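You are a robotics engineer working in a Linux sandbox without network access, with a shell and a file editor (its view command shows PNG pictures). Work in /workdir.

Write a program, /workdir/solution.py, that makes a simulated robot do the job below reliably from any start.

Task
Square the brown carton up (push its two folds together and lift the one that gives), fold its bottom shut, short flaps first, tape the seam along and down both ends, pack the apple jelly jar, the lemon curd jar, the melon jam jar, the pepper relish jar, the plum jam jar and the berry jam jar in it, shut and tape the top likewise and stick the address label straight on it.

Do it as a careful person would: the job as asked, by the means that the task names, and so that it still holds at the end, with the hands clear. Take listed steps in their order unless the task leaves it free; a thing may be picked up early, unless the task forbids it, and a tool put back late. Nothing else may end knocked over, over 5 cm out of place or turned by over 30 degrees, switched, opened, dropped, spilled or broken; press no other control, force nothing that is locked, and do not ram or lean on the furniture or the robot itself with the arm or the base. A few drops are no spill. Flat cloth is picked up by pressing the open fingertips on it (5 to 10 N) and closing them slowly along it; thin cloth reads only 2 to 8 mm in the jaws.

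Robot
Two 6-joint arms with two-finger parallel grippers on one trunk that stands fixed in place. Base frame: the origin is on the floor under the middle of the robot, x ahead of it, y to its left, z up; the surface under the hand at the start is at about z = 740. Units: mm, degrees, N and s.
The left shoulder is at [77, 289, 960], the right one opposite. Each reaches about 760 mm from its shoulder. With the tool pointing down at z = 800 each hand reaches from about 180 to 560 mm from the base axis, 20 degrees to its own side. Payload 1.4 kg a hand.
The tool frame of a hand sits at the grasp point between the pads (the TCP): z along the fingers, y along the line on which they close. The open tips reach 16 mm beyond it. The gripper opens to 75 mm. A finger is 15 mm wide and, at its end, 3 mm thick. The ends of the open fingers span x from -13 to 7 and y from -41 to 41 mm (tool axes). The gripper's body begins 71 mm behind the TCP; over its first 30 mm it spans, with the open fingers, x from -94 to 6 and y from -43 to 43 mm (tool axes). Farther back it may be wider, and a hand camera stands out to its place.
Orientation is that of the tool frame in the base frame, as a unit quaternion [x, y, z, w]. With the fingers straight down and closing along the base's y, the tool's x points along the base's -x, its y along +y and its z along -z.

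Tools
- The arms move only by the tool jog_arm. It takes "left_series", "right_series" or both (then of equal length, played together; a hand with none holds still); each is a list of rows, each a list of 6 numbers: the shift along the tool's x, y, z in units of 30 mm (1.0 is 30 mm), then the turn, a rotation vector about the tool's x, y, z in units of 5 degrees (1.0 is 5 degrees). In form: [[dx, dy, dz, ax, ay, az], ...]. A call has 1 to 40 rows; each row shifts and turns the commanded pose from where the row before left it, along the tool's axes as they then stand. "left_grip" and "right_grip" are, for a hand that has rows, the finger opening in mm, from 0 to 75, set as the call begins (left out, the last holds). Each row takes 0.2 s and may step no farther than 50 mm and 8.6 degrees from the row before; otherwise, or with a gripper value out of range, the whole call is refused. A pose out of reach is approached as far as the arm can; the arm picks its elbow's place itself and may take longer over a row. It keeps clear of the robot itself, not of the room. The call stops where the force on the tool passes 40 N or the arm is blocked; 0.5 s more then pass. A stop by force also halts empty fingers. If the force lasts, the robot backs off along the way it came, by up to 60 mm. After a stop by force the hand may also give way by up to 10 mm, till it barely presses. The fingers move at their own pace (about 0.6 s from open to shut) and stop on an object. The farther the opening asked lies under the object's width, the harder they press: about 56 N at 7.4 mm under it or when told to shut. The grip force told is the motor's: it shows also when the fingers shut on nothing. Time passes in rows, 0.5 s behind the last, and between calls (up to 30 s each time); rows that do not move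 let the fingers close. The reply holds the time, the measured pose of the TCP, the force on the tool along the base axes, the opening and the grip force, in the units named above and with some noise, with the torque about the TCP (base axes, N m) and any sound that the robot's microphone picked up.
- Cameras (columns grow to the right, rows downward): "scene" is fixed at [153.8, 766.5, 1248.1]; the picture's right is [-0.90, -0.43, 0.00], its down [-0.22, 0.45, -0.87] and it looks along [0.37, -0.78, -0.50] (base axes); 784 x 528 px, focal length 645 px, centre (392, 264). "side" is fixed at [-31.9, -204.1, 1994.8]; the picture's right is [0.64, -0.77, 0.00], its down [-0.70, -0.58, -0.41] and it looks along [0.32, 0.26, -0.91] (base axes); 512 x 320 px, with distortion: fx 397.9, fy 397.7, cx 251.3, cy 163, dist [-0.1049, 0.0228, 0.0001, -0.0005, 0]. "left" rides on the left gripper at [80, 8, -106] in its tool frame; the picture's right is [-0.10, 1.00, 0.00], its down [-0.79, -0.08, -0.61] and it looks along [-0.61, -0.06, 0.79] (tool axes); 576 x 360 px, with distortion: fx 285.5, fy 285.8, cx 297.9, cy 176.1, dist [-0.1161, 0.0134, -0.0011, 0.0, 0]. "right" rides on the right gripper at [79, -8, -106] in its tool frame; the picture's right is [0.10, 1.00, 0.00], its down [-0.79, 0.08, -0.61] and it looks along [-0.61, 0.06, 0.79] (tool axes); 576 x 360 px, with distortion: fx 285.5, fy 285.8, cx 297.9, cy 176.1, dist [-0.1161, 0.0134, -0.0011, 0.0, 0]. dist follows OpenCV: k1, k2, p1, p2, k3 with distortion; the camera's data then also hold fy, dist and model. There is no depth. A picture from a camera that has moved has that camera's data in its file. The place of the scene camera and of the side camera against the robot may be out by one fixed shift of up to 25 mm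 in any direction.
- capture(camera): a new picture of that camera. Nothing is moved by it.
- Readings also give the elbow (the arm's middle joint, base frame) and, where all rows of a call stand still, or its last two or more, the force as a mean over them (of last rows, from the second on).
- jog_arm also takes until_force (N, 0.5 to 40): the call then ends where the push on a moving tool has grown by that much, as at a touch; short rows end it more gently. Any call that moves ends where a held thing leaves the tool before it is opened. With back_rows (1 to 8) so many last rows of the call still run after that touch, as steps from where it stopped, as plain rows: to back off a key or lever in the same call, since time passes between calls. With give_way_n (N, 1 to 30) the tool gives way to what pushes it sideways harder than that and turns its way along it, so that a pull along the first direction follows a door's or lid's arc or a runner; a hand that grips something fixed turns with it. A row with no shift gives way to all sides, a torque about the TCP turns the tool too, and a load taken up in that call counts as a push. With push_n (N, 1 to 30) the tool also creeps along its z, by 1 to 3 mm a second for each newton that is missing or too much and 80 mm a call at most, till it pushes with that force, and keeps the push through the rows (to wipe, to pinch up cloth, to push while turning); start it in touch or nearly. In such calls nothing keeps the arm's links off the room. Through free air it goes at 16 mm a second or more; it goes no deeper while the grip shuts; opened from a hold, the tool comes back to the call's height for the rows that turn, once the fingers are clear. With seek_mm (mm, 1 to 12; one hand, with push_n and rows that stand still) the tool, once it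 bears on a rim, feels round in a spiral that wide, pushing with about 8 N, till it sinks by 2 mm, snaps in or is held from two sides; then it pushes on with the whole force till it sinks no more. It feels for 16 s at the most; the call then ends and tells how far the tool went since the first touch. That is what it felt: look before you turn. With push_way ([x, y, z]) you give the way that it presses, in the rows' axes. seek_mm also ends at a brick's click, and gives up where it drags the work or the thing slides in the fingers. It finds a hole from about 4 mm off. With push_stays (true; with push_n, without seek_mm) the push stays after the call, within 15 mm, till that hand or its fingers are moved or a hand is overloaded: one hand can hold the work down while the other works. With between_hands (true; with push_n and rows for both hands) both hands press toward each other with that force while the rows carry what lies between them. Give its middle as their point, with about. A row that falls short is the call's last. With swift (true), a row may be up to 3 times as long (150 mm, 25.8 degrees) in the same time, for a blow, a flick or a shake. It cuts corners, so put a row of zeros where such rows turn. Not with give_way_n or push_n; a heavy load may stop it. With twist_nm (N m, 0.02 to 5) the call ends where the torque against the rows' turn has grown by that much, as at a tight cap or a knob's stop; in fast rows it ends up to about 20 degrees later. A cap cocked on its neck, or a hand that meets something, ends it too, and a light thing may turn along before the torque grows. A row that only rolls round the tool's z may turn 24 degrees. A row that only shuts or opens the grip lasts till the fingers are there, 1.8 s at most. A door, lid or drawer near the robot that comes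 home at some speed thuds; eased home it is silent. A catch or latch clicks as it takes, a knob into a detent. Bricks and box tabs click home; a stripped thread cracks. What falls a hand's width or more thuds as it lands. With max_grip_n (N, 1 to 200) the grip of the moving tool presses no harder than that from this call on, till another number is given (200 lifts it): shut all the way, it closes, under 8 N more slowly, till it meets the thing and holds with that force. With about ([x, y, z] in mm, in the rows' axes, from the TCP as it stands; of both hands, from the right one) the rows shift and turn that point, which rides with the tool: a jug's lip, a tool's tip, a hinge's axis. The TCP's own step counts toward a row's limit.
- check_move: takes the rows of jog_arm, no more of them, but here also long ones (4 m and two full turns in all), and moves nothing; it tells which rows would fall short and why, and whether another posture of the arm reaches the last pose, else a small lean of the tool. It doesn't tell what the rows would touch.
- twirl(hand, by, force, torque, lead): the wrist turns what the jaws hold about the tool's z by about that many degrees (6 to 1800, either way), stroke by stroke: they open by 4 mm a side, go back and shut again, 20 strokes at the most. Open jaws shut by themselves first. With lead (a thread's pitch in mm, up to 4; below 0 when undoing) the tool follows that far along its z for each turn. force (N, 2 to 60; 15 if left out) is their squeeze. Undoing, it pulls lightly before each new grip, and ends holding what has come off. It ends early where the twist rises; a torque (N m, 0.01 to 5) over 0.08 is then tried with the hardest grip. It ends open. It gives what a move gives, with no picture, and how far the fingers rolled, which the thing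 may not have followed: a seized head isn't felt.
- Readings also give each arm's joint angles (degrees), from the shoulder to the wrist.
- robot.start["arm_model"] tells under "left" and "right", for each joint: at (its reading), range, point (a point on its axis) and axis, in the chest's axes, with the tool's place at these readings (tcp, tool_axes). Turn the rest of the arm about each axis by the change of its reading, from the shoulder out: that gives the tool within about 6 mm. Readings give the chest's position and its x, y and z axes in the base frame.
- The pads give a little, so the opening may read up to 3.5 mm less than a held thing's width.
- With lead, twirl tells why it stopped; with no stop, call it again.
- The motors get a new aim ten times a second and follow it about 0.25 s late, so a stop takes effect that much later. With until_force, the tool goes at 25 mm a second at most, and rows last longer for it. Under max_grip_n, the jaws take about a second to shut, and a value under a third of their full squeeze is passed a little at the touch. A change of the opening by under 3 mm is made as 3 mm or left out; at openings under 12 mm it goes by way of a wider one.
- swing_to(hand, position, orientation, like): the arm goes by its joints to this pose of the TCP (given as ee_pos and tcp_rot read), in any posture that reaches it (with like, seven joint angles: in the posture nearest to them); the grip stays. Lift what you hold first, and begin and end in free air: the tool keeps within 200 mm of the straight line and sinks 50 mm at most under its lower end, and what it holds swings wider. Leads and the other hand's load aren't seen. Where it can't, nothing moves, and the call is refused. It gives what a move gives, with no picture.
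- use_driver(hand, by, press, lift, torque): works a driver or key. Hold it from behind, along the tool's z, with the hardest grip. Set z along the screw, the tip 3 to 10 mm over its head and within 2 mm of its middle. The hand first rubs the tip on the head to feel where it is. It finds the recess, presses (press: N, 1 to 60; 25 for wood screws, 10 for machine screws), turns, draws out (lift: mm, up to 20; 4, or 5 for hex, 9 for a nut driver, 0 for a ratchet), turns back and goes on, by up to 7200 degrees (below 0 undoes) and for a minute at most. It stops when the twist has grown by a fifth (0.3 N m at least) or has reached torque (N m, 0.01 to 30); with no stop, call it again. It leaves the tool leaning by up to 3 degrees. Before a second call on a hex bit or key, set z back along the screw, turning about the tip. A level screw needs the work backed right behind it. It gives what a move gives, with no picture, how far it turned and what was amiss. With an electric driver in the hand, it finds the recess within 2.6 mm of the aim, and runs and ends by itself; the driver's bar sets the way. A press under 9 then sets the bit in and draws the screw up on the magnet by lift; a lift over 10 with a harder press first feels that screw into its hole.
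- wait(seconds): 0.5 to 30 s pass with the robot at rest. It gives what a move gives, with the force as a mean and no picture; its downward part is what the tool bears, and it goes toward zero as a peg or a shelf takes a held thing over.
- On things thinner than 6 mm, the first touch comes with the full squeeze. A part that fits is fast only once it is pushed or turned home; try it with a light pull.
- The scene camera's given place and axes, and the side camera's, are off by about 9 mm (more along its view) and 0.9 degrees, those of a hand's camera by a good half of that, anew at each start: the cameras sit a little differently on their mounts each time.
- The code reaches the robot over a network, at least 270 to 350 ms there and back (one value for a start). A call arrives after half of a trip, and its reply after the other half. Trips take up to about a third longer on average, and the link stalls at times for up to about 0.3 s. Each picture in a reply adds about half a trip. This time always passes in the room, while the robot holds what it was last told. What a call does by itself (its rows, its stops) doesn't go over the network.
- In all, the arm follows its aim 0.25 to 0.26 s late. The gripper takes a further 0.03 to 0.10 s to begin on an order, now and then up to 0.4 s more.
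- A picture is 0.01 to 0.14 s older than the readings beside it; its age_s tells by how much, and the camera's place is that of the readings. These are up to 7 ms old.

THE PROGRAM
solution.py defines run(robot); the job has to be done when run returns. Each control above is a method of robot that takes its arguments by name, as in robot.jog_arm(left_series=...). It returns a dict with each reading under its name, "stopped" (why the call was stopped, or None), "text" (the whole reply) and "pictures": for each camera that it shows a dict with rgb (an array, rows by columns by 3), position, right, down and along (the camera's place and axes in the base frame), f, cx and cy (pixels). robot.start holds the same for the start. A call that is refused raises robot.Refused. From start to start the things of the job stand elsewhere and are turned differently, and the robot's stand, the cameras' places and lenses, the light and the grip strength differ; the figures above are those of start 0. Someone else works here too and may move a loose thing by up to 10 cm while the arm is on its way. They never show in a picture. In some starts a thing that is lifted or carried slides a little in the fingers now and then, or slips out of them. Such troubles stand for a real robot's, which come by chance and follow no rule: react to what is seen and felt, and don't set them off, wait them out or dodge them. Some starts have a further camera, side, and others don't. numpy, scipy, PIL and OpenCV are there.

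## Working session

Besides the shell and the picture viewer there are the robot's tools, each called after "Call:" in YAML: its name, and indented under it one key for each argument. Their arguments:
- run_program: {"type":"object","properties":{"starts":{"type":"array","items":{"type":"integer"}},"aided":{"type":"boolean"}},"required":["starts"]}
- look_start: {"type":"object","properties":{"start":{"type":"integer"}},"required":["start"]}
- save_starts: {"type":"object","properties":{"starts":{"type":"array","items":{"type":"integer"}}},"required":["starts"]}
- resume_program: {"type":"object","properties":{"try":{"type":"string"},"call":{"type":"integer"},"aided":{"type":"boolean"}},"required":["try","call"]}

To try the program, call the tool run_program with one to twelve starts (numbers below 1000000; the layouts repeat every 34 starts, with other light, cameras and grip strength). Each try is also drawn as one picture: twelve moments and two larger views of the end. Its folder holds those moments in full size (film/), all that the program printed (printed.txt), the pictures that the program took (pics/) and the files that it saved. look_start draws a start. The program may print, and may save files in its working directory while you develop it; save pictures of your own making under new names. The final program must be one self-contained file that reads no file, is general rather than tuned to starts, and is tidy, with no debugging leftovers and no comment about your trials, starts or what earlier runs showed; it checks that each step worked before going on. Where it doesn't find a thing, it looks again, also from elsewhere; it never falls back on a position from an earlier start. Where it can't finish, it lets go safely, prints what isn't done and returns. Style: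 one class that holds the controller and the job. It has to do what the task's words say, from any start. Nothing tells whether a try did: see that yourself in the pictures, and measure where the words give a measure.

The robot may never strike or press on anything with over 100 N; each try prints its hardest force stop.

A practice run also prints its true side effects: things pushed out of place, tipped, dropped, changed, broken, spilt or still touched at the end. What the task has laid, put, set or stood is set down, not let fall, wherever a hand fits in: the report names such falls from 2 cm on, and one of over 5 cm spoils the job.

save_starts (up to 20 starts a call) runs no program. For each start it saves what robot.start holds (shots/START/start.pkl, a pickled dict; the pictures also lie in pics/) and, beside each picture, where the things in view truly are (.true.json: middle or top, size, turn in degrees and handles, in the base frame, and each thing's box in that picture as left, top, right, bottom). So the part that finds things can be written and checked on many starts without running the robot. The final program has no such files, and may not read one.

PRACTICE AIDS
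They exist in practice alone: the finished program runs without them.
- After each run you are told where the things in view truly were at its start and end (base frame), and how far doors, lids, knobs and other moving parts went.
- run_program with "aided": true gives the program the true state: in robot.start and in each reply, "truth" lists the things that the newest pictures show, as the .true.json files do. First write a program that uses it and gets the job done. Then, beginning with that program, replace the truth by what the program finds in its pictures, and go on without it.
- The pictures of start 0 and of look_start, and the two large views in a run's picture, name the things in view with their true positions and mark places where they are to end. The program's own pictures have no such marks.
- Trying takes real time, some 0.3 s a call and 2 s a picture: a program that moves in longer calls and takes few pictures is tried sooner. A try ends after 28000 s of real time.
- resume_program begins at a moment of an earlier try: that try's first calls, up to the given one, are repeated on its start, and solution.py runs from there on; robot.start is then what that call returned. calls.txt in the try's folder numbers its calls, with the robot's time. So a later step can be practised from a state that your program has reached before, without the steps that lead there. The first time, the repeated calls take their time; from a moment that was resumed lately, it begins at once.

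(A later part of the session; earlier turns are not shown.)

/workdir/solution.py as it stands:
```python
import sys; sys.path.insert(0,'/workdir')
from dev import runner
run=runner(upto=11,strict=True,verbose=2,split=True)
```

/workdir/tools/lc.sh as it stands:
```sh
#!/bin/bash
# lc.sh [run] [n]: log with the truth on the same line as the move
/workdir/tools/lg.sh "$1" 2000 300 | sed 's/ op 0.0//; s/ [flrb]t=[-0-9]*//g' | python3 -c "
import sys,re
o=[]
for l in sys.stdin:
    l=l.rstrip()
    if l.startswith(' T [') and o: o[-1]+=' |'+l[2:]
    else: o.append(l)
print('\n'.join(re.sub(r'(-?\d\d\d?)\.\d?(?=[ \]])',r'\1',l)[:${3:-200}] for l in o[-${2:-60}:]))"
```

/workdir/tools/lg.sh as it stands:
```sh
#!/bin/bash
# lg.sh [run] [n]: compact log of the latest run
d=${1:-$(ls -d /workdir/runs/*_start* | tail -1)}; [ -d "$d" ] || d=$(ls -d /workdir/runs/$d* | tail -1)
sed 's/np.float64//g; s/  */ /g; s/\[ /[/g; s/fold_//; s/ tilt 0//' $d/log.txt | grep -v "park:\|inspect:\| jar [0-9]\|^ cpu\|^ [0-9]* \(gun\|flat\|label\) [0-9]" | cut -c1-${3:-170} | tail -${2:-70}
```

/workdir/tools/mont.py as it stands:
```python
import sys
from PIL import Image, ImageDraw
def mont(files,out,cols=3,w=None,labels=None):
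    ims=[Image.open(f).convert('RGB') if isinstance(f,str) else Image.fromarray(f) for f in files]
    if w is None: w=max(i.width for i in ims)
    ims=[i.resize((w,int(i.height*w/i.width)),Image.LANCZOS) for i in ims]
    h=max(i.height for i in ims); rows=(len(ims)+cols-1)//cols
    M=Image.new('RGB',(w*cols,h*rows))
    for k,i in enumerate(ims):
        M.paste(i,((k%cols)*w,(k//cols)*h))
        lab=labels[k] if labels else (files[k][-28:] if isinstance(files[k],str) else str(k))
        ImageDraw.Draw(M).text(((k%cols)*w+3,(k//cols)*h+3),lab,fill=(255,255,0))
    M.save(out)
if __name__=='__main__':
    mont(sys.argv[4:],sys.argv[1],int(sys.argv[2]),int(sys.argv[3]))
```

```bash
cd /workdir; tools/lc.sh "" 200 | sed -n '11,62p' | cut -c1-150
```

```text
 251 take left carton's flap 2.6 miss [-0.5 -1.6 2. ]
 252 short_flap:1710 r [340 -210 975] miss [-1. -0.5 -0.7] op 47 | [376 -78 866] yaw -0.1 corner 46 bb=1 fb=-1 lb=0 rb=0
 254 short_flap:1712 r [363 -186 975] miss [1.4 2.2 -0.9] op 47 | [376 -79 866] yaw -0.1 corner 46 bb=1 fb=-1 lb=0 rb=0
 256 short_flap:1712 r [380 -166 974] miss [-0.8 0.7 -2.2] op 47 | [390 -60 866] yaw 0.5 corner 63 bb=1 fb=-1 lb=0 rb=3
 258 short_flap:1712 r [388 -145 973] miss [-0.6 0.8 -2.9] op 47 | [398 -39 866] yaw 0.5 corner 80 bb=1 fb=-1 lb=0 rb=6
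 260 short_flap:1712 r [387 -128 973] miss [-2.6 -1.3 -3.2] op 47 | [399 -26 866] yaw 0.6 corner 90 bb=1 fb=-1 lb=0 rb=12
 262 short_flap:1712 r [387 -113 969 ] miss [-2.7 -2.4 -3.2] op 47 | [399 -25 866] yaw 0.6 corner 90 bb=1 fb=-1 lb=0 rb=25
 264 short_flap:1712 r [387 -93 956] miss [-4.8 -1.5 -4. ] op 47 | [399 -25 866] yaw 0.8 corner 90 bb=1 fb=-1 lb=0 rb=47
 266 short_flap:1712 r [389 -81 939] miss [-6.8 -2.8 -4.3] op 47 | [400 -25 866 ] yaw 1.2 corner 90 bb=1 fb=-1 lb=0 rb=70
 268 short_flap:1714 r [389 -77 928] miss [-6.9 -4. -2.9] op 47 | [400 -25 866] yaw 1.2 corner 90 bb=1 fb=-1 lb=0 rb=83
 270 short_flap:1714 r [390 -74 909] miss [-5.5 -3.3 -3. ] op 47 | [400 -25 866] yaw 1.1 corner 90 bb=1 fb=-1 lb=0 rb=108
 272 short_flap:1717 r [396 -71 897] miss [0.8 1.7 -1.6] op 47 | [400 -28 866] yaw 1.2 corner 87 bb=1 fb=-1 lb=0 rb=114
 274 short_flap:1717 r [396 -76 885 ] miss [0.4 0.7 -1.8] op 47 | [399 -31 866 ] yaw 0.6 corner 87 bb=1 fb=-1 lb=0 rb=126
 276 short_flap:1719 r [394 -74 908] miss [-1.4 -3.3 -3.8] op 47 | [399 -31 866 ] yaw 0.5 corner 87 bb=1 fb=-1 lb=0 rb=106
 278 short_flap:1719 r [394 -75 925] miss [-1.3 -2.1 -2.9] op 47 | [399 -31 866 ] yaw 0.5 corner 87 bb=1 fb=-1 lb=0 rb=106
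 280 short_flap:1719 r [396 -80 941] miss [0.3 -1.8 -2.6] op 47 | [399 -31 866 ] yaw 0.5 corner 87 bb=1 fb=-1 lb=0 rb=105
 282 short_flap:1719 r [391 -94 956] miss [-0.9 -2.5 -4.2] op 47 | [399 -31 866 ] yaw 0.5 corner 87 bb=1 fb=-1 lb=0 rb=105
 284 short_flap:1719 r [388 -114 967] miss [-1.5 -3.1 -4.3] op 47 | [399 -31 866 ] yaw 0.5 corner 87 bb=1 fb=-1 lb=0 rb=105
 286 short_flap:1719 r [387 -151 981] miss [-2.9 -1.7 -3.8] op 47 | [399 -31 866 ] yaw 0.6 corner 87 bb=1 fb=-1 lb=0 rb=105
 288 release:1449 l [318 16 975] miss [0.6 -3.2 1.6] op 31.7
 289 short_flap:1721 l [316 46 1018] miss [-1.4 -1.3 2.2] op 31.7
 T end [399 -31 866 ] yaw 0.5 corner 87 bb=1 fb=-1 lb=0 rb=105
MARK 6 call 291 t 749.4
== 6 fold the bottom's left flap
 295 carton 36 0.57
 E 295 track [399 -30 866] yaw 0.8 corner 87 [1.3 66 -0.4 2.1]
 T track [399 -30 865] yaw 0.6 corner 87 bb=1 fb=-1 lb=0 rb=105
 297 nip:1690 r [324 -124 1008] miss [0.6 -1.3 -3.1] op 31.7
 298 nip:1690 r [320 -124 1010] miss [-2.6 -1.9 -1.4] op 31.7
 299 nip:1690 r [323 -121 1013] miss [0.2 1.1 2.2] op 31.7
 300 nip:1691 r [322 -96 973] miss [-1.1 1.6 -0.5] op 31.7
 301 take:1442 r [322 -96 973] miss [-0.4 1.9 -0.9] op 2.6
 301 take right carton's flap 2.6 miss [-0.4 1.9 -0.9]
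 302 short_flap:1710 l [391 115 976] miss [-1.8 0.3 0.7] op 47 | [399 -29 866 ] yaw 0.5 corner 87 bb=1 fb=0 lb=0 rb=104
 304 short_flap:1710 l [392 113 976] miss [-0.5 -1.6 0.4] op 47 | [399 -29 866 ] yaw 0.5 corner 87 bb=1 fb=0 lb=0 rb=104
 306 short_flap:1710 l [392 114 975] miss [-0.4 -1. -0.2] op 47 | [399 -29 866 ] yaw 0.5 corner 87 bb=1 fb=0 lb=0 rb=104
 308 short_flap:1712 l [392 82 978] miss [-0.2 -3.1 2.5] op 47 | [399 -29 866 ] yaw 0.7 corner 87 bb=1 fb=0 lb=0 rb=104
 310 short_flap:1712 l [391 77 980 ] miss [-0.2 -3.4 3.5] op 47 | [399 -29 866 ] yaw 0.7 corner 87 bb=1 fb=0 lb=4 rb=104
 312 short_flap:1712 l [391 74 979] miss [-0.4 -2.7 2.9] op 47 | [399 -29 866 ] yaw 0.6 corner 87 bb=1 fb=0 lb=7 rb=104
 314 short_flap:1712 l [392 70 976] miss [1. -1.5 0.4] op 47 | [399 -29 866 ] yaw 0.6 corner 87 bb=1 fb=0 lb=11 rb=104
 316 short_flap:1712 l [391 58 972] miss [-0.8 2.4 -0. ] op 47 | [399 -29 866 ] yaw 0.6 corner 87 bb=1 fb=0 lb=23 rb=103
 318 short_flap:1712 l [391 39 959] miss [-3.9 1.4 -1.6] op 47 | [399 -29 865] yaw 0.7 corner 87 bb=1 fb=0 lb=45 rb=103
 320 short_flap:1712 l [391 27 944] miss [-7.3 3.4 1. ] op 47 | [399 -30 866 ] yaw 0.6 corner 87 bb=1 fb=0 lb=62 rb=103
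 322 short_flap:1714 l [391 23 934] miss [-6.7 3.9 2.9] op 47 | [400 -30 865] yaw 0.5 corner 87 bb=1 fb=0 lb=75 rb=103
 324 short_flap:1714 l [393 23 910] miss [-5.3 6.4 -1.4] op 47 | [400 -30 865] yaw 0.5 corner 87 bb=1 fb=0 lb=106 rb=85
 326 short_flap:1717 l [395 24 896 ] miss [-3. 5.4 -3.1] op 47 | [400 -30 866 ] yaw 0.4 corner 87 bb=1 fb=0 lb=122 rb=85
 328 short_flap:1717 l [396 26 883] miss [-1.7 3.7 -3. ] op 47 | [400 -29 866 ] yaw 0.5 corner 88 bb=1 fb=0 lb=135 rb=80
 330 short_flap:1719 l [401 17 913] miss [2.6 0.4 1.8] op 47 | [400 -29 866 ] yaw 0.6 corner 88 bb=1 fb=0 lb=99 rb=80
 332 short_flap:1719 l [399 16 927] miss [0.6 -2. -0.8] op 47 | [400 -29 866] yaw 0.6 corner 87 bb=1 fb=0 lb=84 rb=80
 334 short_flap:1719 l [398 22 943 ] miss [-0.2 -1.8 -0.7] op 47 | [400 -29 866] yaw 0.6 corner 87 bb=1 fb=-1 lb=74 rb=80
 336 short_flap:1719 l [394 36 960] miss [-0. -1.1 0. ] op 47 | [400 -29 866] yaw 0.6 corner 87 bb=1 fb=-1 lb=74 rb=80
 338 short_flap:1719 l [392 55 972] miss [0.5 -1.2 0.2] op 47 | [400 -29 866] yaw 0.6 corner 87 bb=1 fb=-1 lb=74 rb=80
```

View /workdir/runs/100_start0/film.png

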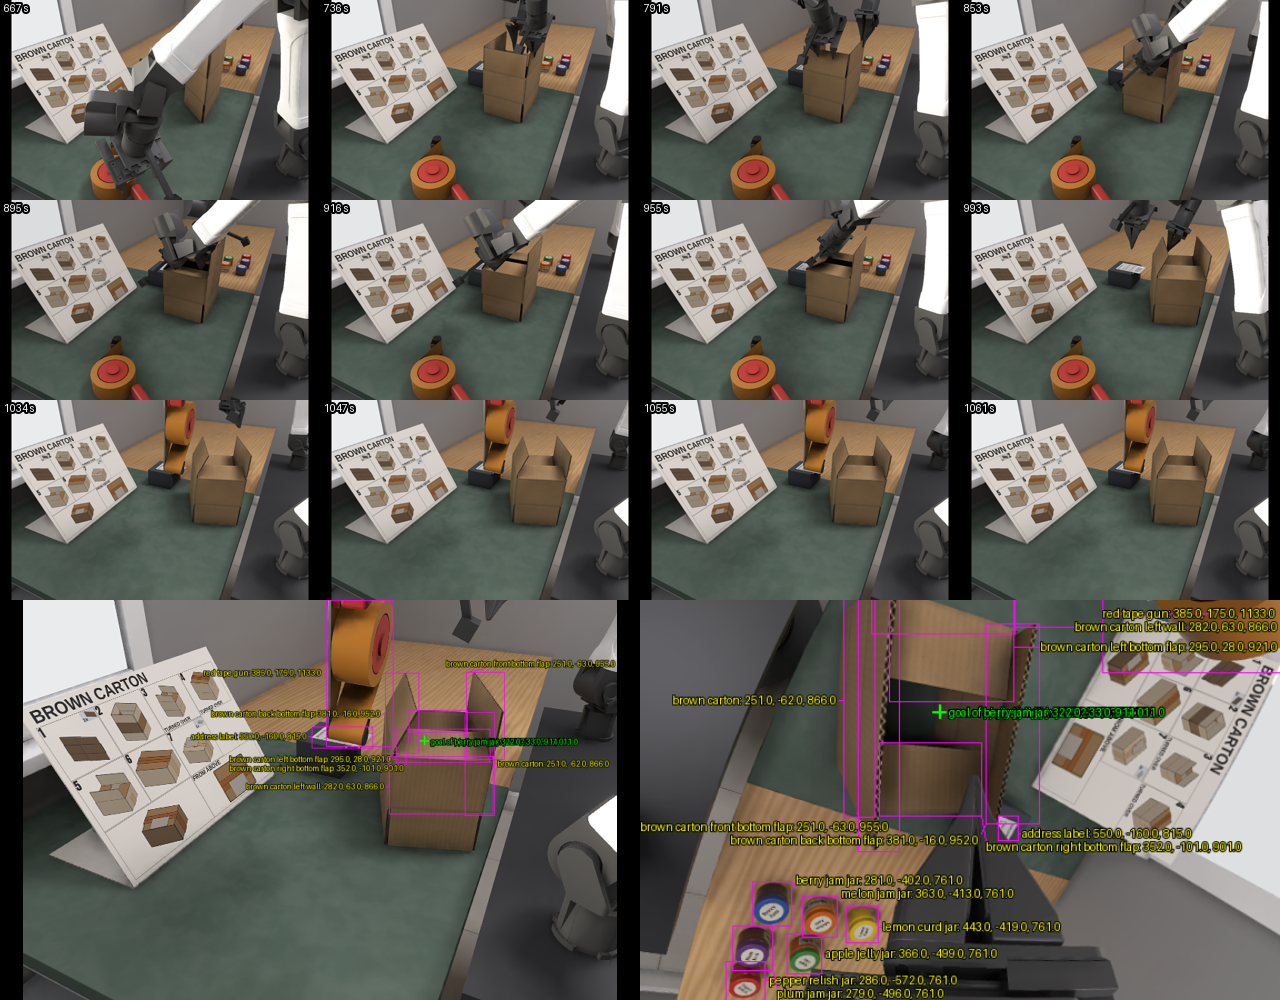

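```bash
cd /workdir; for r in 050 054 055 056; do cat runs/${r}_start0/solution.py | tail -n +4; cut -c1-170 runs/${r}_start0/log.txt | head -24; echo -----; done; grep -A8 "def flapway" old/exp1.py
```

```text
def run(robot):
    d=Dev(robot,'045_start0/both'); c,e,n,a=boxof(d); at=vec(-3,0,8)
    O=turn(-e*-20)@frame(-a,-e)
    def both(h,y,F=0): return place(c+a*(49.5+h)-n*25+e*y,O,-a*F)
    def pf(p,back=0,dl=22):
        u=a*cos(p)-n*sin(p); z=e*cos(dl)-u*sin(dl)
        return place(c+n*77+a*51.5+u*50-e*90-z*back,frame(z,cross(z,-u)),at=at)
    d.go(L,d.shifted(L,[0,40,10]),pf(0,60),pf(0,40),exact=True,grip=30); d.go(L,pf(0),step=8); log(d.grip(L,0)); d.see('pinched')
    d.go(L,*[pf(p) for p in range(10,61,10)],step=6); d.see(60)
    d.go(R,both(20,0),both(95,30),both(110,150)); d.see('R up')
    d.go(L,pf(50),pf(38)); d.grip(L,30); d.go(L,pf(38,45)); d.see('L free'); c,e,n,a=boxof(d)
    def long(h,out,p,y=0,**k):
        return flapway(c,out,a,77,51.5,p,aimed(-SIDE[h]*60,50,-e*SIDE[h]),side=-e*SIDE[h]*y,r=58,**k)
    w=long(L,n,33,off=20,y=15); d.go(L,Way(w.p+[0,100,20],w.R),w,exact=True,grip=0)
    for p in (33,45,60,75,90):
        w=long(L,n,p,y=15,F=4 if p>33 else 0,off=-1); d.go(L,w._replace(force=w.force-a*(2 if p<90 else 4)),step=6); d.see(p)
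    d.mark('back'); c,e,n,a=boxof(d)
    w=long(R,-n,0,off=20); d.go(R,Way(w.p+[0,-100,50],w.R),w,exact=True,grip=0)
    for p in (0,15,30,50,70,85,92):
        d.go(R,long(R,-n,p,y=15,F=min(5,p/5),off=-1),step=6); d.see(p); log('      F',force(d,R))
    d.move({L:[long(L,n,p,y=15) for p in (80,60,40)],R:[long(R,-n,p,y=15) for p in (80,60,40)]},step=5); d.move({h:[d.shifted(h,[-20,SIDE[h]*100,50])] for h in HANDS}); d.see('released'); d.mark('released')
resumed 045_start0/both drift [array([ 0. ,  0.1, -0.1]), array([0.2, 0. , 0. ])]
2.6
T pinched root=[331.0, 25.0, 866.0] yaw=-89.0 tilt=90 bbf=1 bw=93 fbf=-1 lbf=94 lw=87 rbf=94 rw=87
T 60 root=[331.0, 25.0, 866.0] yaw=-91.0 tilt=90 bbf=59 bw=93 fbf=-1 lbf=95 lw=87 rbf=95 rw=87
T R up root=[333.0, 24.0, 866.0] yaw=-90.0 tilt=90 bbf=59 bw=93 fbf=-1 lbf=86 ltf=-0 lw=87 rbf=89
T L free root=[350.0, 22.0, 866.0] yaw=-86.0 tilt=90 bbf=31 bw=93 fbf=-1 lbf=81 lw=87 rbf=89 rw=87
T 33 root=[347.0, 21.0, 866.0] yaw=-85.0 tilt=90 bbf=32 bw=93 fbf=-1 lbf=81 lw=87 rbf=89 rw=87
T 45 root=[336.0, 19.0, 866.0] yaw=-85.0 tilt=90 bbf=48 bw=93 fbf=-1 lbf=85 lw=87 rbf=89 rw=87
T 60 root=[335.0, 19.0, 866.0] yaw=-84.0 tilt=90 bbf=54 bw=93 fbf=-1 lbf=85 lw=87 rbf=89 rw=87
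T 75 root=[335.0, 19.0, 866.0] yaw=-84.0 tilt=90 bbf=58 bw=93 fbf=-1 lbf=86 lw=87 rbf=89 rw=87
T 90 root=[336.0, 19.0, 866.0] yaw=-84.0 tilt=90 bbf=90 bw=93 fbf=-1 lbf=90 lw=87 rbf=90 rw=87
MARK back call 224 t 402.9
T 0 root=[337.0, 19.0, 866.0] yaw=-84.0 tilt=90 bbf=90 bw=93 fbf=-1 lbf=90 lw=87 rbf=90 rw=87
      F [ 0.5  0.6 -0.4]
T 15 root=[342.0, 19.0, 866.0] yaw=-84.0 tilt=90 bbf=90 bw=93 fbf=7 lbf=90 lw=87 rbf=90 rw=87
      F [ 3.4  1.  -0.7]
T 30 root=[354.0, 20.0, 866.0] yaw=-84.0 tilt=91 bbf=90 bw=93 fbf=10 lbf=90 lw=87 rbf=90 rw=87
      F [ 5.2  1.6 -3.5]
T 50 root=[365.0, 18.0, 866.0] yaw=-81.0 tilt=90 bbf=90 bw=93 fbf=4 lbf=90 lw=87 rbf=90 rw=87
      F [ 4.2  0.  -2.5]
T 70 root=[371.0, 17.0, 866.0] yaw=-80.0 tilt=91 bbf=90 bw=93 fbf=-1 lbf=90 lw=87 rbf=90 rw=87
      F [ 2.9 -0.4 -2.1]
T 85 root=[376.0, 18.0, 866.0] yaw=-80.0 tilt=91 bbf=90 bw=93 fbf=-5 lbf=90 lw=87 rbf=90 rw=87
      F [ 5.   3.3 -8.1]
-----
def run(robot):
    d=Dev(robot,'050_start0/back'); c,e,n,a=boxof(d)
    def long(h,out,p,y=0,t=50,az=60,**k):
        return flapway(c,out,a,77,51.5,p,aimed(-SIDE[h]*az,t,-e*SIDE[h]),side=-e*SIDE[h]*y,r=np.interp(p,[60,90],[64,55]),**k)
    hold=long(L,n,90,y=35,t=22,az=70,F=7,off=-1); log(margin(L,[hold]))
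    d.go(L,hold,step=6); d.see('upright'); hold=d.way[L]
    w=long(R,-n,0,y=20,off=20); d.go(R,Way(w.p+[0,-100,50],w.R),w,exact=True,grip=0)
    log(force(d,L),hold.force); d.robot.spy=lambda kw,r:(d.spy(kw,r),r['stopped'] and log(r['stopped']))
    for p in (0,8,18,30,50,70,85,92):
        w=long(R,-n,p,y=20,t=np.interp(p,[30,90],[50,30]),F=min(6,p/3),off=-1); f=-a*9-n*(w.force@n)*.7
        d.move({R:[w],L:[hold._replace(force=f)]},step=6); d.see(p); log('      F',force(d,L),force(d,R))
    d.mark('flat')
resumed 050_start0/back drift [array([ 0.1,  0.1, -0.1]), array([-0.1,  0.2, -0.2])]
29
T upright root=[320.0, 29.0, 866.0] yaw=-81.0 tilt=90 bbf=86 bw=93 fbf=-1 lbf=89 lw=87 rbf=90 rw=87
[-1.3  0.6 -4.5] [ 0. -0. -7.]
    230 l 5 cmd 12 lag 40 9 [0.3 2.9 0.9 5.2 0.6 1.1] p [425.4  57.9 938.7] F [-0.1  1.8  4.8] 418.1
    230 r 5 cmd 38 lag 14 2 [-0.7  1.3 -1.5 -1.2 -0.1 -1.3] p [321.4 -15.5 991.6] F [-4.9 -3.1 -1.2] 418.1
T 0 root=[320.0, 30.0, 866.0] yaw=-81.0 tilt=90 bbf=88 bw=93 fbf=5 lbf=89 lw=87 rbf=90 rw=87
      F [-1.3  0.7 -6.2] [ 1.5  0.5 -0.6]
    232 l 3 cmd 16 lag 52 12 [ 0.7  2.9  1.4  7.5 -1.5  1.5] p [424.4  57.9 938. ] F [3.3 0.7 5.3] 420.1
    232 r 3 cmd 24 lag 30 5 [-1.2  1.5 -2.1 -3.5  1.9 -1.6] p [331.  -15.9 991.2] F [-6.5 -2.6 -2.2] 420.1
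T 8 root=[322.0, 28.0, 867.0] yaw=-80.0 tilt=90 bbf=89 bw=93 fbf=11 lbf=90 lw=87 rbf=90 rw=87
      F [-3.4  0.4 -6.1] [ 4.1  0.7 -0.8]
    234 l 3 cmd 19 lag 66 16 [ 1.1  2.8  2.2  9.6 -3.8  2. ] p [422.4  58.3 937.3] F [5.5 0.5 6.1] 422.1
    234 r 3 cmd 23 lag 36 7 [-1.6  1.8 -2.2 -4.1  3.1 -1.8] p [346.9 -17.9 988.9] F [-8.8 -2.6  0. ] 422.1
T 18 root=[327.0, 23.0, 866.0] yaw=-77.0 tilt=90 bbf=90 bw=93 fbf=18 lbf=90 lw=87 rbf=90 rw=87
      F [-5.6 -0.  -6. ] [ 6.   0.7 -1.7]
    236 l 4 cmd 4 lag 61 14 [ 1.   2.8  1.9  8.7 -3.2  2. ] p [421.6  58.6 936.9] F [ 5.1 -0.6  8.1] 424.4
    236 r 4 cmd 17 lag 28 5 [-1.7  2.1 -1.6 -2.8  2.6 -1.9] p [357.9 -16.  984.2] F [-8.5 -1.9  1. ] 424.4
T 30 root=[328.0, 23.0, 866.0] yaw=-76.0 tilt=90 bbf=90 bw=93 fbf=29 lbf=90 lw=87 rbf=90 rw=87
      F [-5.1  0.1 -6. ] [ 5.8  0.8 -3. ]
    238 l 5 cmd 11 lag 51 12 [ 0.8  2.7  1.7  6.7 -2.3  1.6] p [422.1  58.8 936.9] F [3.7 0.  6.8] 426.8
    238 r 5 cmd 32 lag 23 4 [-1.6  2.1 -0.9  1.5  2.3 -0.3] p [375.4 -11.1 971. ] F [-6.3 -1.9  2.1] 426.8
T 50 root=[328.0, 23.0, 866.0] yaw=-76.0 tilt=90 bbf=90 bw=93 fbf=50 lbf=90 lw=87 rbf=90 rw=87
      F [-4.   0.1 -5.9] [ 3.6 -0.6 -3.4]
-----
def run(robot):
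    d=Dev(robot,'054_start0/flat'); c,e,n,a=boxof(d)
    def long(h,out,p,y=0,t=50,az=60,**k):
        return flapway(c,out,a,77,51.5,p,aimed(-SIDE[h]*az,t,-e*SIDE[h]),side=-e*SIDE[h]*y,r=np.interp(p,[60,90],[64,55]),**k)
    d.go(R,long(R,-n,65,y=25,t=38,F=4)); d.see('R65')
    d.go(L,long(L,n,70,y=40,t=22,az=70,F=2),long(L,n,45,y=50,t=22,az=70),step=6); d.go(L,d.shifted(L,[0,90,50]),place([330,400,1000],lean(0,15))); d.see('L free')
    d.go(R,long(R,-n,80,y=25,t=30,F=5),long(R,-n,90,y=25,t=25,F=6),step=6); d.see('R90')
    d.go(R,long(R,-n,70,y=25,t=30,F=2),long(R,-n,45,y=25,t=30),step=6); d.go(R,d.shifted(R,[0,-20,50])); d.see('R free',('scene','side')); d.mark('half'); c,e,n,a=boxof(d)
    O=turn(n*-30)@frame(-a,n)
    if O[:,0]@e<0: O=O@rz(180)
    if O[:,2]@e>0: O=turn(n*60)@O
    def strad(h,F=0): return place(c+a*(53.5+h)+e*80,O,-a*F)
    log(O,margin(R,[strad(70),strad(0)]))
    d.go(R,strad(75),exact=True,grip=60); d.see('above',('scene','right'))
    for h,F in((45,1),(30,3),(15,6),(5,9),(0,11)): d.go(R,strad(h,F),step=5); d.see(h); log('      F',force(d,R))
    d.mark('straddle')
    c=np.array([404,452,769.]); G=rz(5); p=c+G@[-70,-17,-4]; O=G@DOWN; com=vec(-90,17,0)
    d.swing({L:Way(p+Z*110,O)},grip={L:75}); d.go(L,Way(p+Z*50,O),exact=True); d.go(L,Way(p,O),step=10); log(d.grip(L,0)); d.holding=L
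    d.load[L]=(3.8,com); d.go(L,Way(p+Z*25,O),step=8); d.cap('left'); log(d.T['red tape gun'])
    roll=c+G@[33,8,0]; G=rz(-40); c=roll-G@[33,8,0]; p=c+G@[-70,-17,-4]; O=G@DOWN
    d.go(L,Way(p+Z*25,O)); d.load[L]=(0,com); d.go(L,Way(p,O),step=5); d.holding=None; d.grip(L,75); d.go(L,Way(p+Z*110,O)); d.cap('left'); t=d.T['red tape gun']; log(t)
    c=np.array(t['centre']); G=rz(t['yaw']); T=ry(-15)@DOWN@rz(180); O=G@T; p=c+G@[-65,-17,-8]; log(margin(L,[Way(p,O),Way(p+Z*110,O)]))
    d.swing({L:Way(p+Z*110,O)}); d.go(L,Way(p+Z*50,O),exact=True); d.go(L,Way(p,O),step=10); log(d.grip(L,0)); d.holding=L; d.cap('left'); t=d.T['red tape gun']; log(t)
    P,Q=d.pose(L); c=np.array(t['centre']); G=rz(t['yaw']); d.gunR=Q.T@G; d.roller=Q.T@(c+G@[141.5,-50.5,0]-P); d.load[L]=(3.8,Q.T@(c+G@[20,0,0]-P))
    d.go(L,Way(p+Z*150,O),step=10); d.cap('left','scene'); log(d.T['red tape gun'],d.gunR,d.roller); d.mark('gun')
resumed 054_start0/flat drift [array([0.3, 0. , 0. ]), array([ 0. , -0.1, -0.1])]
T R65 root=[333.0, 24.0, 866.0] yaw=-76.0 tilt=90 bbf=90 bw=92 fbf=64 lbf=90 lw=88 rbf=90 rw=88
T L free root=[329.0, 24.0, 866.0] yaw=-70.0 tilt=90 bbf=53 bw=93 fbf=62 lbf=89 lw=87 rbf=89 rw=87
T R90 root=[334.0, 26.0, 866.0] yaw=-70.0 tilt=90 bbf=53 bw=93 fbf=81 lbf=90 lw=87 rbf=89 rw=87
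T R free root=[336.0, 27.0, 866.0] yaw=-70.0 tilt=90 bbf=53 bw=93 fbf=43 lbf=89 lw=87 rbf=89 rw=87
MARK half call 258 t 457.2
[[ 0.3 -0.9 -0.2]
 [-0.8 -0.3  0.5]
 [-0.5 -0.  -0.9]] -8
   UNREACH right [ 440.1  -35.  1006.9] [ 29.4  55.4  13.8 105.7  60.  -77.1] -17
T above root=[336.0, 27.0, 866.0] yaw=-70.0 tilt=90 bbf=53 bw=93 fbf=43 lbf=89 rbf=89 rtf=1 rw=87
   UNREACH right [ 440.1  -35.  1001.9] [ 29.4  50.3  25.3  99.3  60.  -77.1] -11
T 45 root=[333.0, 26.0, 866.0] yaw=-71.0 tilt=90 bbf=53 bw=93 fbf=43 lbf=89 rbf=89 rtf=1 rw=87
      F [-0.7 -1.3  1.2]
T 30 root=[324.0, 24.0, 866.0] yaw=-73.0 tilt=90 bbf=61 bw=93 fbf=43 lbf=89 rbf=89 rtf=1 rw=87
      F [-0.8 -1.2 -1.8]
T 15 root=[322.0, 24.0, 866.0] yaw=-74.0 tilt=90 bbf=72 bw=93 fbf=43 lbf=89 rbf=89 rtf=1 rw=87
      F [-1.  -0.9 -6. ]
T 5 root=[322.0, 24.0, 866.0] yaw=-74.0 tilt=90 bbf=84 bw=93 fbf=41 lbf=89 rbf=90 rtf=1 rw=87
      F [-0.9 -0.6 -9.8]
T 0 root=[321.0, 23.0, 866.0] yaw=-74.0 tilt=90 bbf=90 bw=93 fbf=39 lbf=90 rbf=90 rtf=1 rw=87
      F [ -0.9  -0.5 -12.3]
MARK straddle call 274 t 476.8
21.8
-----
def run(robot):
    d=Dev(robot,'055_start0/gun')
    d.go(R,d.shifted(R,[0,0,20]),d.shifted(R,[10,-70,45]),step=8)
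    def gun(p,az,lam,F=NONE): return place(p,gunR(az,lam)@d.gunR.T,F,d.roller)
    w=gun([330,330,960],100,15); log(margin(L,[w]))
    d.swing({L:w}); d.see('hang',('scene','side','left')); c,e,n,a=boxof(d); log(d.T['red tape gun'],gun_true(d.T,gunR(100,15)))
    def long(h,out,p,y=0,t=50,az=60,**k):
        return flapway(c,out,a,77,51.5,p,aimed(-SIDE[h]*az,t,-e*SIDE[h]),side=-e*SIDE[h]*y,r=62,**k)
    w=long(R,-n,40,y=20,t=35,off=15); d.go(R,Way(w.p+[0,-110,20],w.R),w,exact=True,grip=0)
    for p,F in((50,2),(65,4),(80,7),(92,9)): d.go(R,long(R,-n,p,y=20,t=30,F=F),step=6); d.see(p); log('      F',force(d,R))
    d.go(R,long(R,-n,70,y=20,t=30,F=2),long(R,-n,45,y=20,t=35),step=6); d.go(R,d.shifted(R,[0,-20,20])); d.see('R free',('scene','side')); c,e,n,a=boxof(d)
    O=frame(-a*cos(45)-e*sin(45),n)
    if O[:,0]@e<0: O=O@rz(180)
    def strad(h,F=0): return place(c+a*(53.5+h)+e*85,O,-a*F)
    log(O,margin(R,[strad(62),strad(0)]))
    d.go(R,strad(62),exact=True,grip=75); d.see('above',('scene','right'))
    for h,F in((40,1),(28,4),(15,7),(5,9),(0,11)): d.go(R,strad(h,F),step=5); d.see(h); log('      F',force(d,R))
    d.mark('straddle')
resumed 055_start0/gun drift [array([0. , 0.1, 0.2]), array([0. , 0. , 0.1])]
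   UNREACH right [ 450.1 -105.   976.9] [ 20.6  39.   51.4  89.5  59.6 -87.2] -1
45
T hang root=[322.0, 20.0, 866.0] yaw=-81.0 tilt=90 bbf=53 bw=93 fbf=38 rbf=89 rtf=1 rw=87
{'name': 'red tape gun', 'centre': [316.0, 305.0, 1122.0], 'size': [307.0, 125.0, 58.0], 'yaw': -71.0, 'tilt': 92, 'foot_top_z': [957.0, 1287.0], 'handles': [[305.0, 343.
       [-0.2, -0.9, -0.2],
       [-1. ,  0.2, -0. ]]))
T 50 root=[324.0, 21.0, 866.0] yaw=-81.0 tilt=90 bbf=53 bw=93 fbf=47 lbf=89 rbf=89 rw=87
      F [ 0.9  0.  -1. ]
T 65 root=[326.0, 21.0, 866.0] yaw=-81.0 tilt=90 bbf=53 bw=93 fbf=63 lbf=89 rbf=89 rw=87
      F [ 1.4  0.2 -3.8]
T 80 root=[326.0, 21.0, 866.0] yaw=-81.0 tilt=90 bbf=53 bw=93 fbf=87 lbf=90 rbf=89 rw=87
      F [-0.4 -1.1 -4.9]
T 92 root=[328.0, 21.0, 866.0] yaw=-81.0 tilt=90 bbf=53 bw=93 fbf=90 lbf=90 rbf=90 rw=87
      F [ -0.7  -0.3 -10.6]
T R free root=[324.0, 19.0, 866.0] yaw=-81.0 tilt=90 bbf=53 bw=93 fbf=50 lbf=89 lw=87 rbf=89 rw=87
[[ 0.1 -1.  -0.1]
 [-0.7 -0.2  0.7]
 [-0.7 -0.  -0.7]] 21
T above root=[324.0, 19.0, 866.0] yaw=-81.0 tilt=90 bbf=53 bw=93 fbf=50 lbf=89 lw=87 rbf=89 rw=87
T 40 root=[324.0, 19.0, 866.0] yaw=-81.0 tilt=90 bbf=53 bw=93 fbf=50 lbf=89 rbf=89 rw=87
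      F [ 0.2 -0.7  0.2]
T 28 root=[324.0, 19.0, 866.0] yaw=-81.0 tilt=90 bbf=65 bw=93 fbf=57 lbf=89 rbf=89 rw=87
      F [-0.4 -1.  -2.3]
-----
def flapway(c,out,a,half,h,phi,O,r=62,side=NONE,F=0,off=0):
    "tip on the outer face of the flap hinged at c+out*half+a*h"
    u=a*cos(phi)-out*sin(phi); w=-out*cos(phi)-a*sin(phi)
    return place(c+out*half+a*h+side+u*r-w*(9+off),O,w*F,at=CORE)
def gunway(d,h,p,az,lam,F=NONE): return place(p,gunR(az,lam)@d.gunR.T,F,d.roller)
def gunlog(d,h,c,e,n,a):
    p,O=d.pose(h); t=d.T.get('red tape gun'); r=d.point(h,d.roller)-c; s=f'      roller {np.array([-r@e,r@n,r@a])} F {force(d,h)}'
    if t and t['fresh']:
        q,G=gun_true(d.T,O@d.gunR); r=q-c; s+=f' true {np.array([-r@e,r@n,r@a])} lam {atan(G[:,0]@e,-G[:,0]@a):.0f} side {G[:,0]@n*57:.0f} op {d.opening(h)}'
```

```bash
cd /workdir; cat src/30_shapes.py | head -75; grep -n "def \|^[A-Z_]* *=" src/10_geometry.py; cut -c1-150 runs/056_start0/log.txt | tail -9
```

```text
# ---------------------------------------------------------------- shapes, to keep clear of things

Block = namedtuple("Block", "centre axes half")
TABLE = 740.0
CLEAR = 25.0
ROBOT_BODY = [Block(vec(0, 0, 795), np.eye(3), vec(172, 430, 60)), Block(vec(-50, 0, 1200), np.eye(3), vec(70, 70, 400))]
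ROBOT_BODY += [Block(shoulder(hand) - 40 * Z, np.eye(3), vec(50, 50, 80)) for hand in HANDS]
TABLE_TOP = Block(vec(500, 0, TABLE - 500), np.eye(3), vec(2000, 2000, 500))


def hand_balls(hand, opening):
    """Balls (x, y, z, radius) that fill the fingers, the gripper and the camera, in tool axes."""
    finger = [(-3, 1, 9, 8), (-5, 3, -8, 10), (-7, 5, -28, 13), (-28, 6, -38, 12), (-8, 8, -48, 14),
              (-50, 8, -54, 13), (-10, 24, -68, 16), (-44, 22, -68, 16), (-78, 22, -68, 16)]
    balls = [(x, s * (opening / 2 + y), z, r) for x, y, z, r in finger for s in (-1, 1)]
    balls += [(x, y, -87, 21) for x in (-14, -44, -74) for y in (-24, 24)]
    side = 8 * SIDE[hand]
    return np.array(balls + [(-44, 0, -120, 32), (-44, 0, -160, 34), (12, side, -135, 14),
                             (45, side, -128, 12), (80, side, -115, 22)], float)


def moved(balls, p, R):
    return np.column_stack([p + balls[:, :3] @ R.T, balls[:, 3]])


def arm_balls(hand, q, balls):
    """The hand's balls and the arm's in the base frame."""
    p, R, points, axes = chain(hand, q)
    links = [points[4] + SIDE[hand] * axes[4] * 50, points[3], (points[3] + points[4]) / 2]
    links += list(np.linspace(points[3], points[2], 7)[1:]) + list(np.linspace(points[2], points[1], 6)[1:-1])
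    return np.vstack([moved(balls, p, R), np.column_stack([links, np.full(len(links), 37.0)])])


def gap(a, b):
    """The least distance between two sets of balls."""
    return (np.linalg.norm(a[:, None, :3] - b[:, :3], axis=2) - a[:, None, 3] - b[:, 3]).min()


def stacked(blocks):
    return [np.array(part) for part in zip(*blocks)]


def block_gap(balls, stack):
    """The least distance between balls and stacked blocks."""
    centres, axes, halves = stack
    out = np.abs((balls[None, :, :3] - centres[:, None]) @ axes) - halves[:, None]
    return (np.linalg.norm(np.maximum(out, 0), axis=2) + np.minimum(out.max(2), 0) - balls[:, 3]).min()


def hits(eye, points, blocks):
    """Which rays from an eye through points meet a block."""
    centres, axes, halves = stacked(blocks)
    start, along = (eye - centres)[:, None] @ axes, (points - eye) @ axes + 1e-9
    middle, half = -start / along, halves[:, None] / np.abs(along)
    return ((middle - half).max(2) < (middle + half).min(2)).any(0)


def standing(place_on_table, yaw, size):
    """A block that stands on the table."""
    return Block(vec(*place_on_table[:2], TABLE + size[2] / 2), rz(yaw), vec(*size) / 2)


def route(start, goal, clearance, extra):
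    """Joint waypoints of a short path between two postures that keeps CLEAR, or less near its
    ends where they have less. `extra` are postures worth passing through."""
    weights = vec(1, 1, 1, 0.5, 0.5, 0.3)
    ends = [(q, clearance(q) - 2) for q in (start, goal)]

    def free(q, need):
        return clearance(q) >= min(need, *(c + np.linalg.norm((q - end) * weights) for end, c in ends))

    def passable(a, b, need):
        count = 2 + int(np.linalg.norm((b - a) * weights) / 2)
17:HANDS = ("left", "right")
18:OTHER = {"left": "right", "right": "left"}
19:SIDE = {"left": 1, "right": -1}
20:LOW = np.array([-148.0, -88, 2, -88, 2, -118])
21:HIGH = np.array([173.0, 118, 175, 88, 178, 118])
23:FOREARM = np.array([245.0, 0, 60])
24:HAND_OFFSET = np.array([44.0, 0, 166.3])
25:FLANGE = np.array([[0.0, 0, 1], [0, 1, 0], [-1, 0, 0]])
26:GIVE = np.degrees(1 / np.array([80.0, 80, 80, 10, 10, 10]))  # servo give, degrees per N m
27:FRICTION = np.array([0.35, 0.9, 1.0, 1.0, 0.65, 0.6])  # how far a joint rests short of its aim
30:FLEX = np.array([0.09, 0.08, 0.08, 0.2, 0.2, 0.2])
31:SAG = np.array([0, 0.03, 0, 0.26, 0, 0])
32:LASH = np.array([0, 0.15, 0.15, 0.13, 0.14, 0.09])
33:PLAY = np.array([0.15, 0.06, 0.01, 0.01, 0.06, 0.07])
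34:LINK_MASS = (1.4, 1.0, 0.45, 0.4, 0.7)
35:TIP = np.array([-3.0, 0, 16])
36:DOWN = np.diag([-1.0, 1, -1])
38:NONE = np.zeros(3)
44:def vec(*values):
48:def unit(v):
53:def cross(a, b):
57:def cos(angle):
61:def sin(angle):
65:def atan(y, x):
69:def wrap(angle, period=360):
73:def rx(angle):
78:def ry(angle):
83:def rz(angle):
88:def turn(rotation_vector):
92:def turn_of(R):
96:def frame(z, y):
103:def lean(azimuth, tilt, roll=0):
108:def place(point, R, force=NONE, at=TIP):
114:def blend(a, b, t):
121:def shoulder(hand):
125:def chain(hand, q):
141:def forward(hand, q):
145:def inverse(hand, p, R):
168:def torques(hand, q, force, at):
174:def weight_torques(hand, q):
T 28 root=[324.0, 19.0, 866.0] yaw=-81.0 tilt=90 bbf=65 bw=93 fbf=57 lbf=89 rbf=89 rw=87
      F [-0.4 -1.  -2.3]
T 15 root=[324.0, 19.0, 866.0] yaw=-81.0 tilt=90 bbf=81 bw=93 fbf=74 lbf=89 rbf=90 rw=87
      F [-0.2 -0.9 -5.3]
T 5 root=[324.0, 19.0, 866.0] yaw=-81.0 tilt=90 bbf=90 bw=93 fbf=87 lbf=90 rbf=90 rw=87
      F [-0.2 -0.7 -7.9]
T 0 root=[326.0, 19.0, 866.0] yaw=-81.0 tilt=90 bbf=90 bw=93 fbf=90 lbf=90 rbf=90 rw=87
      F [ -0.2  -0.3 -10.8]
MARK straddle call 333 t 578.8
```

```bash
cd /workdir; python tools/mont.py tmp/m.png 2 640 runs/100_start0/film/03*.png runs/100_start0/film/04*.png runs/100_start0/film/05*.png runs/100_start0/film/06*.png
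```

```text
(no output)
```

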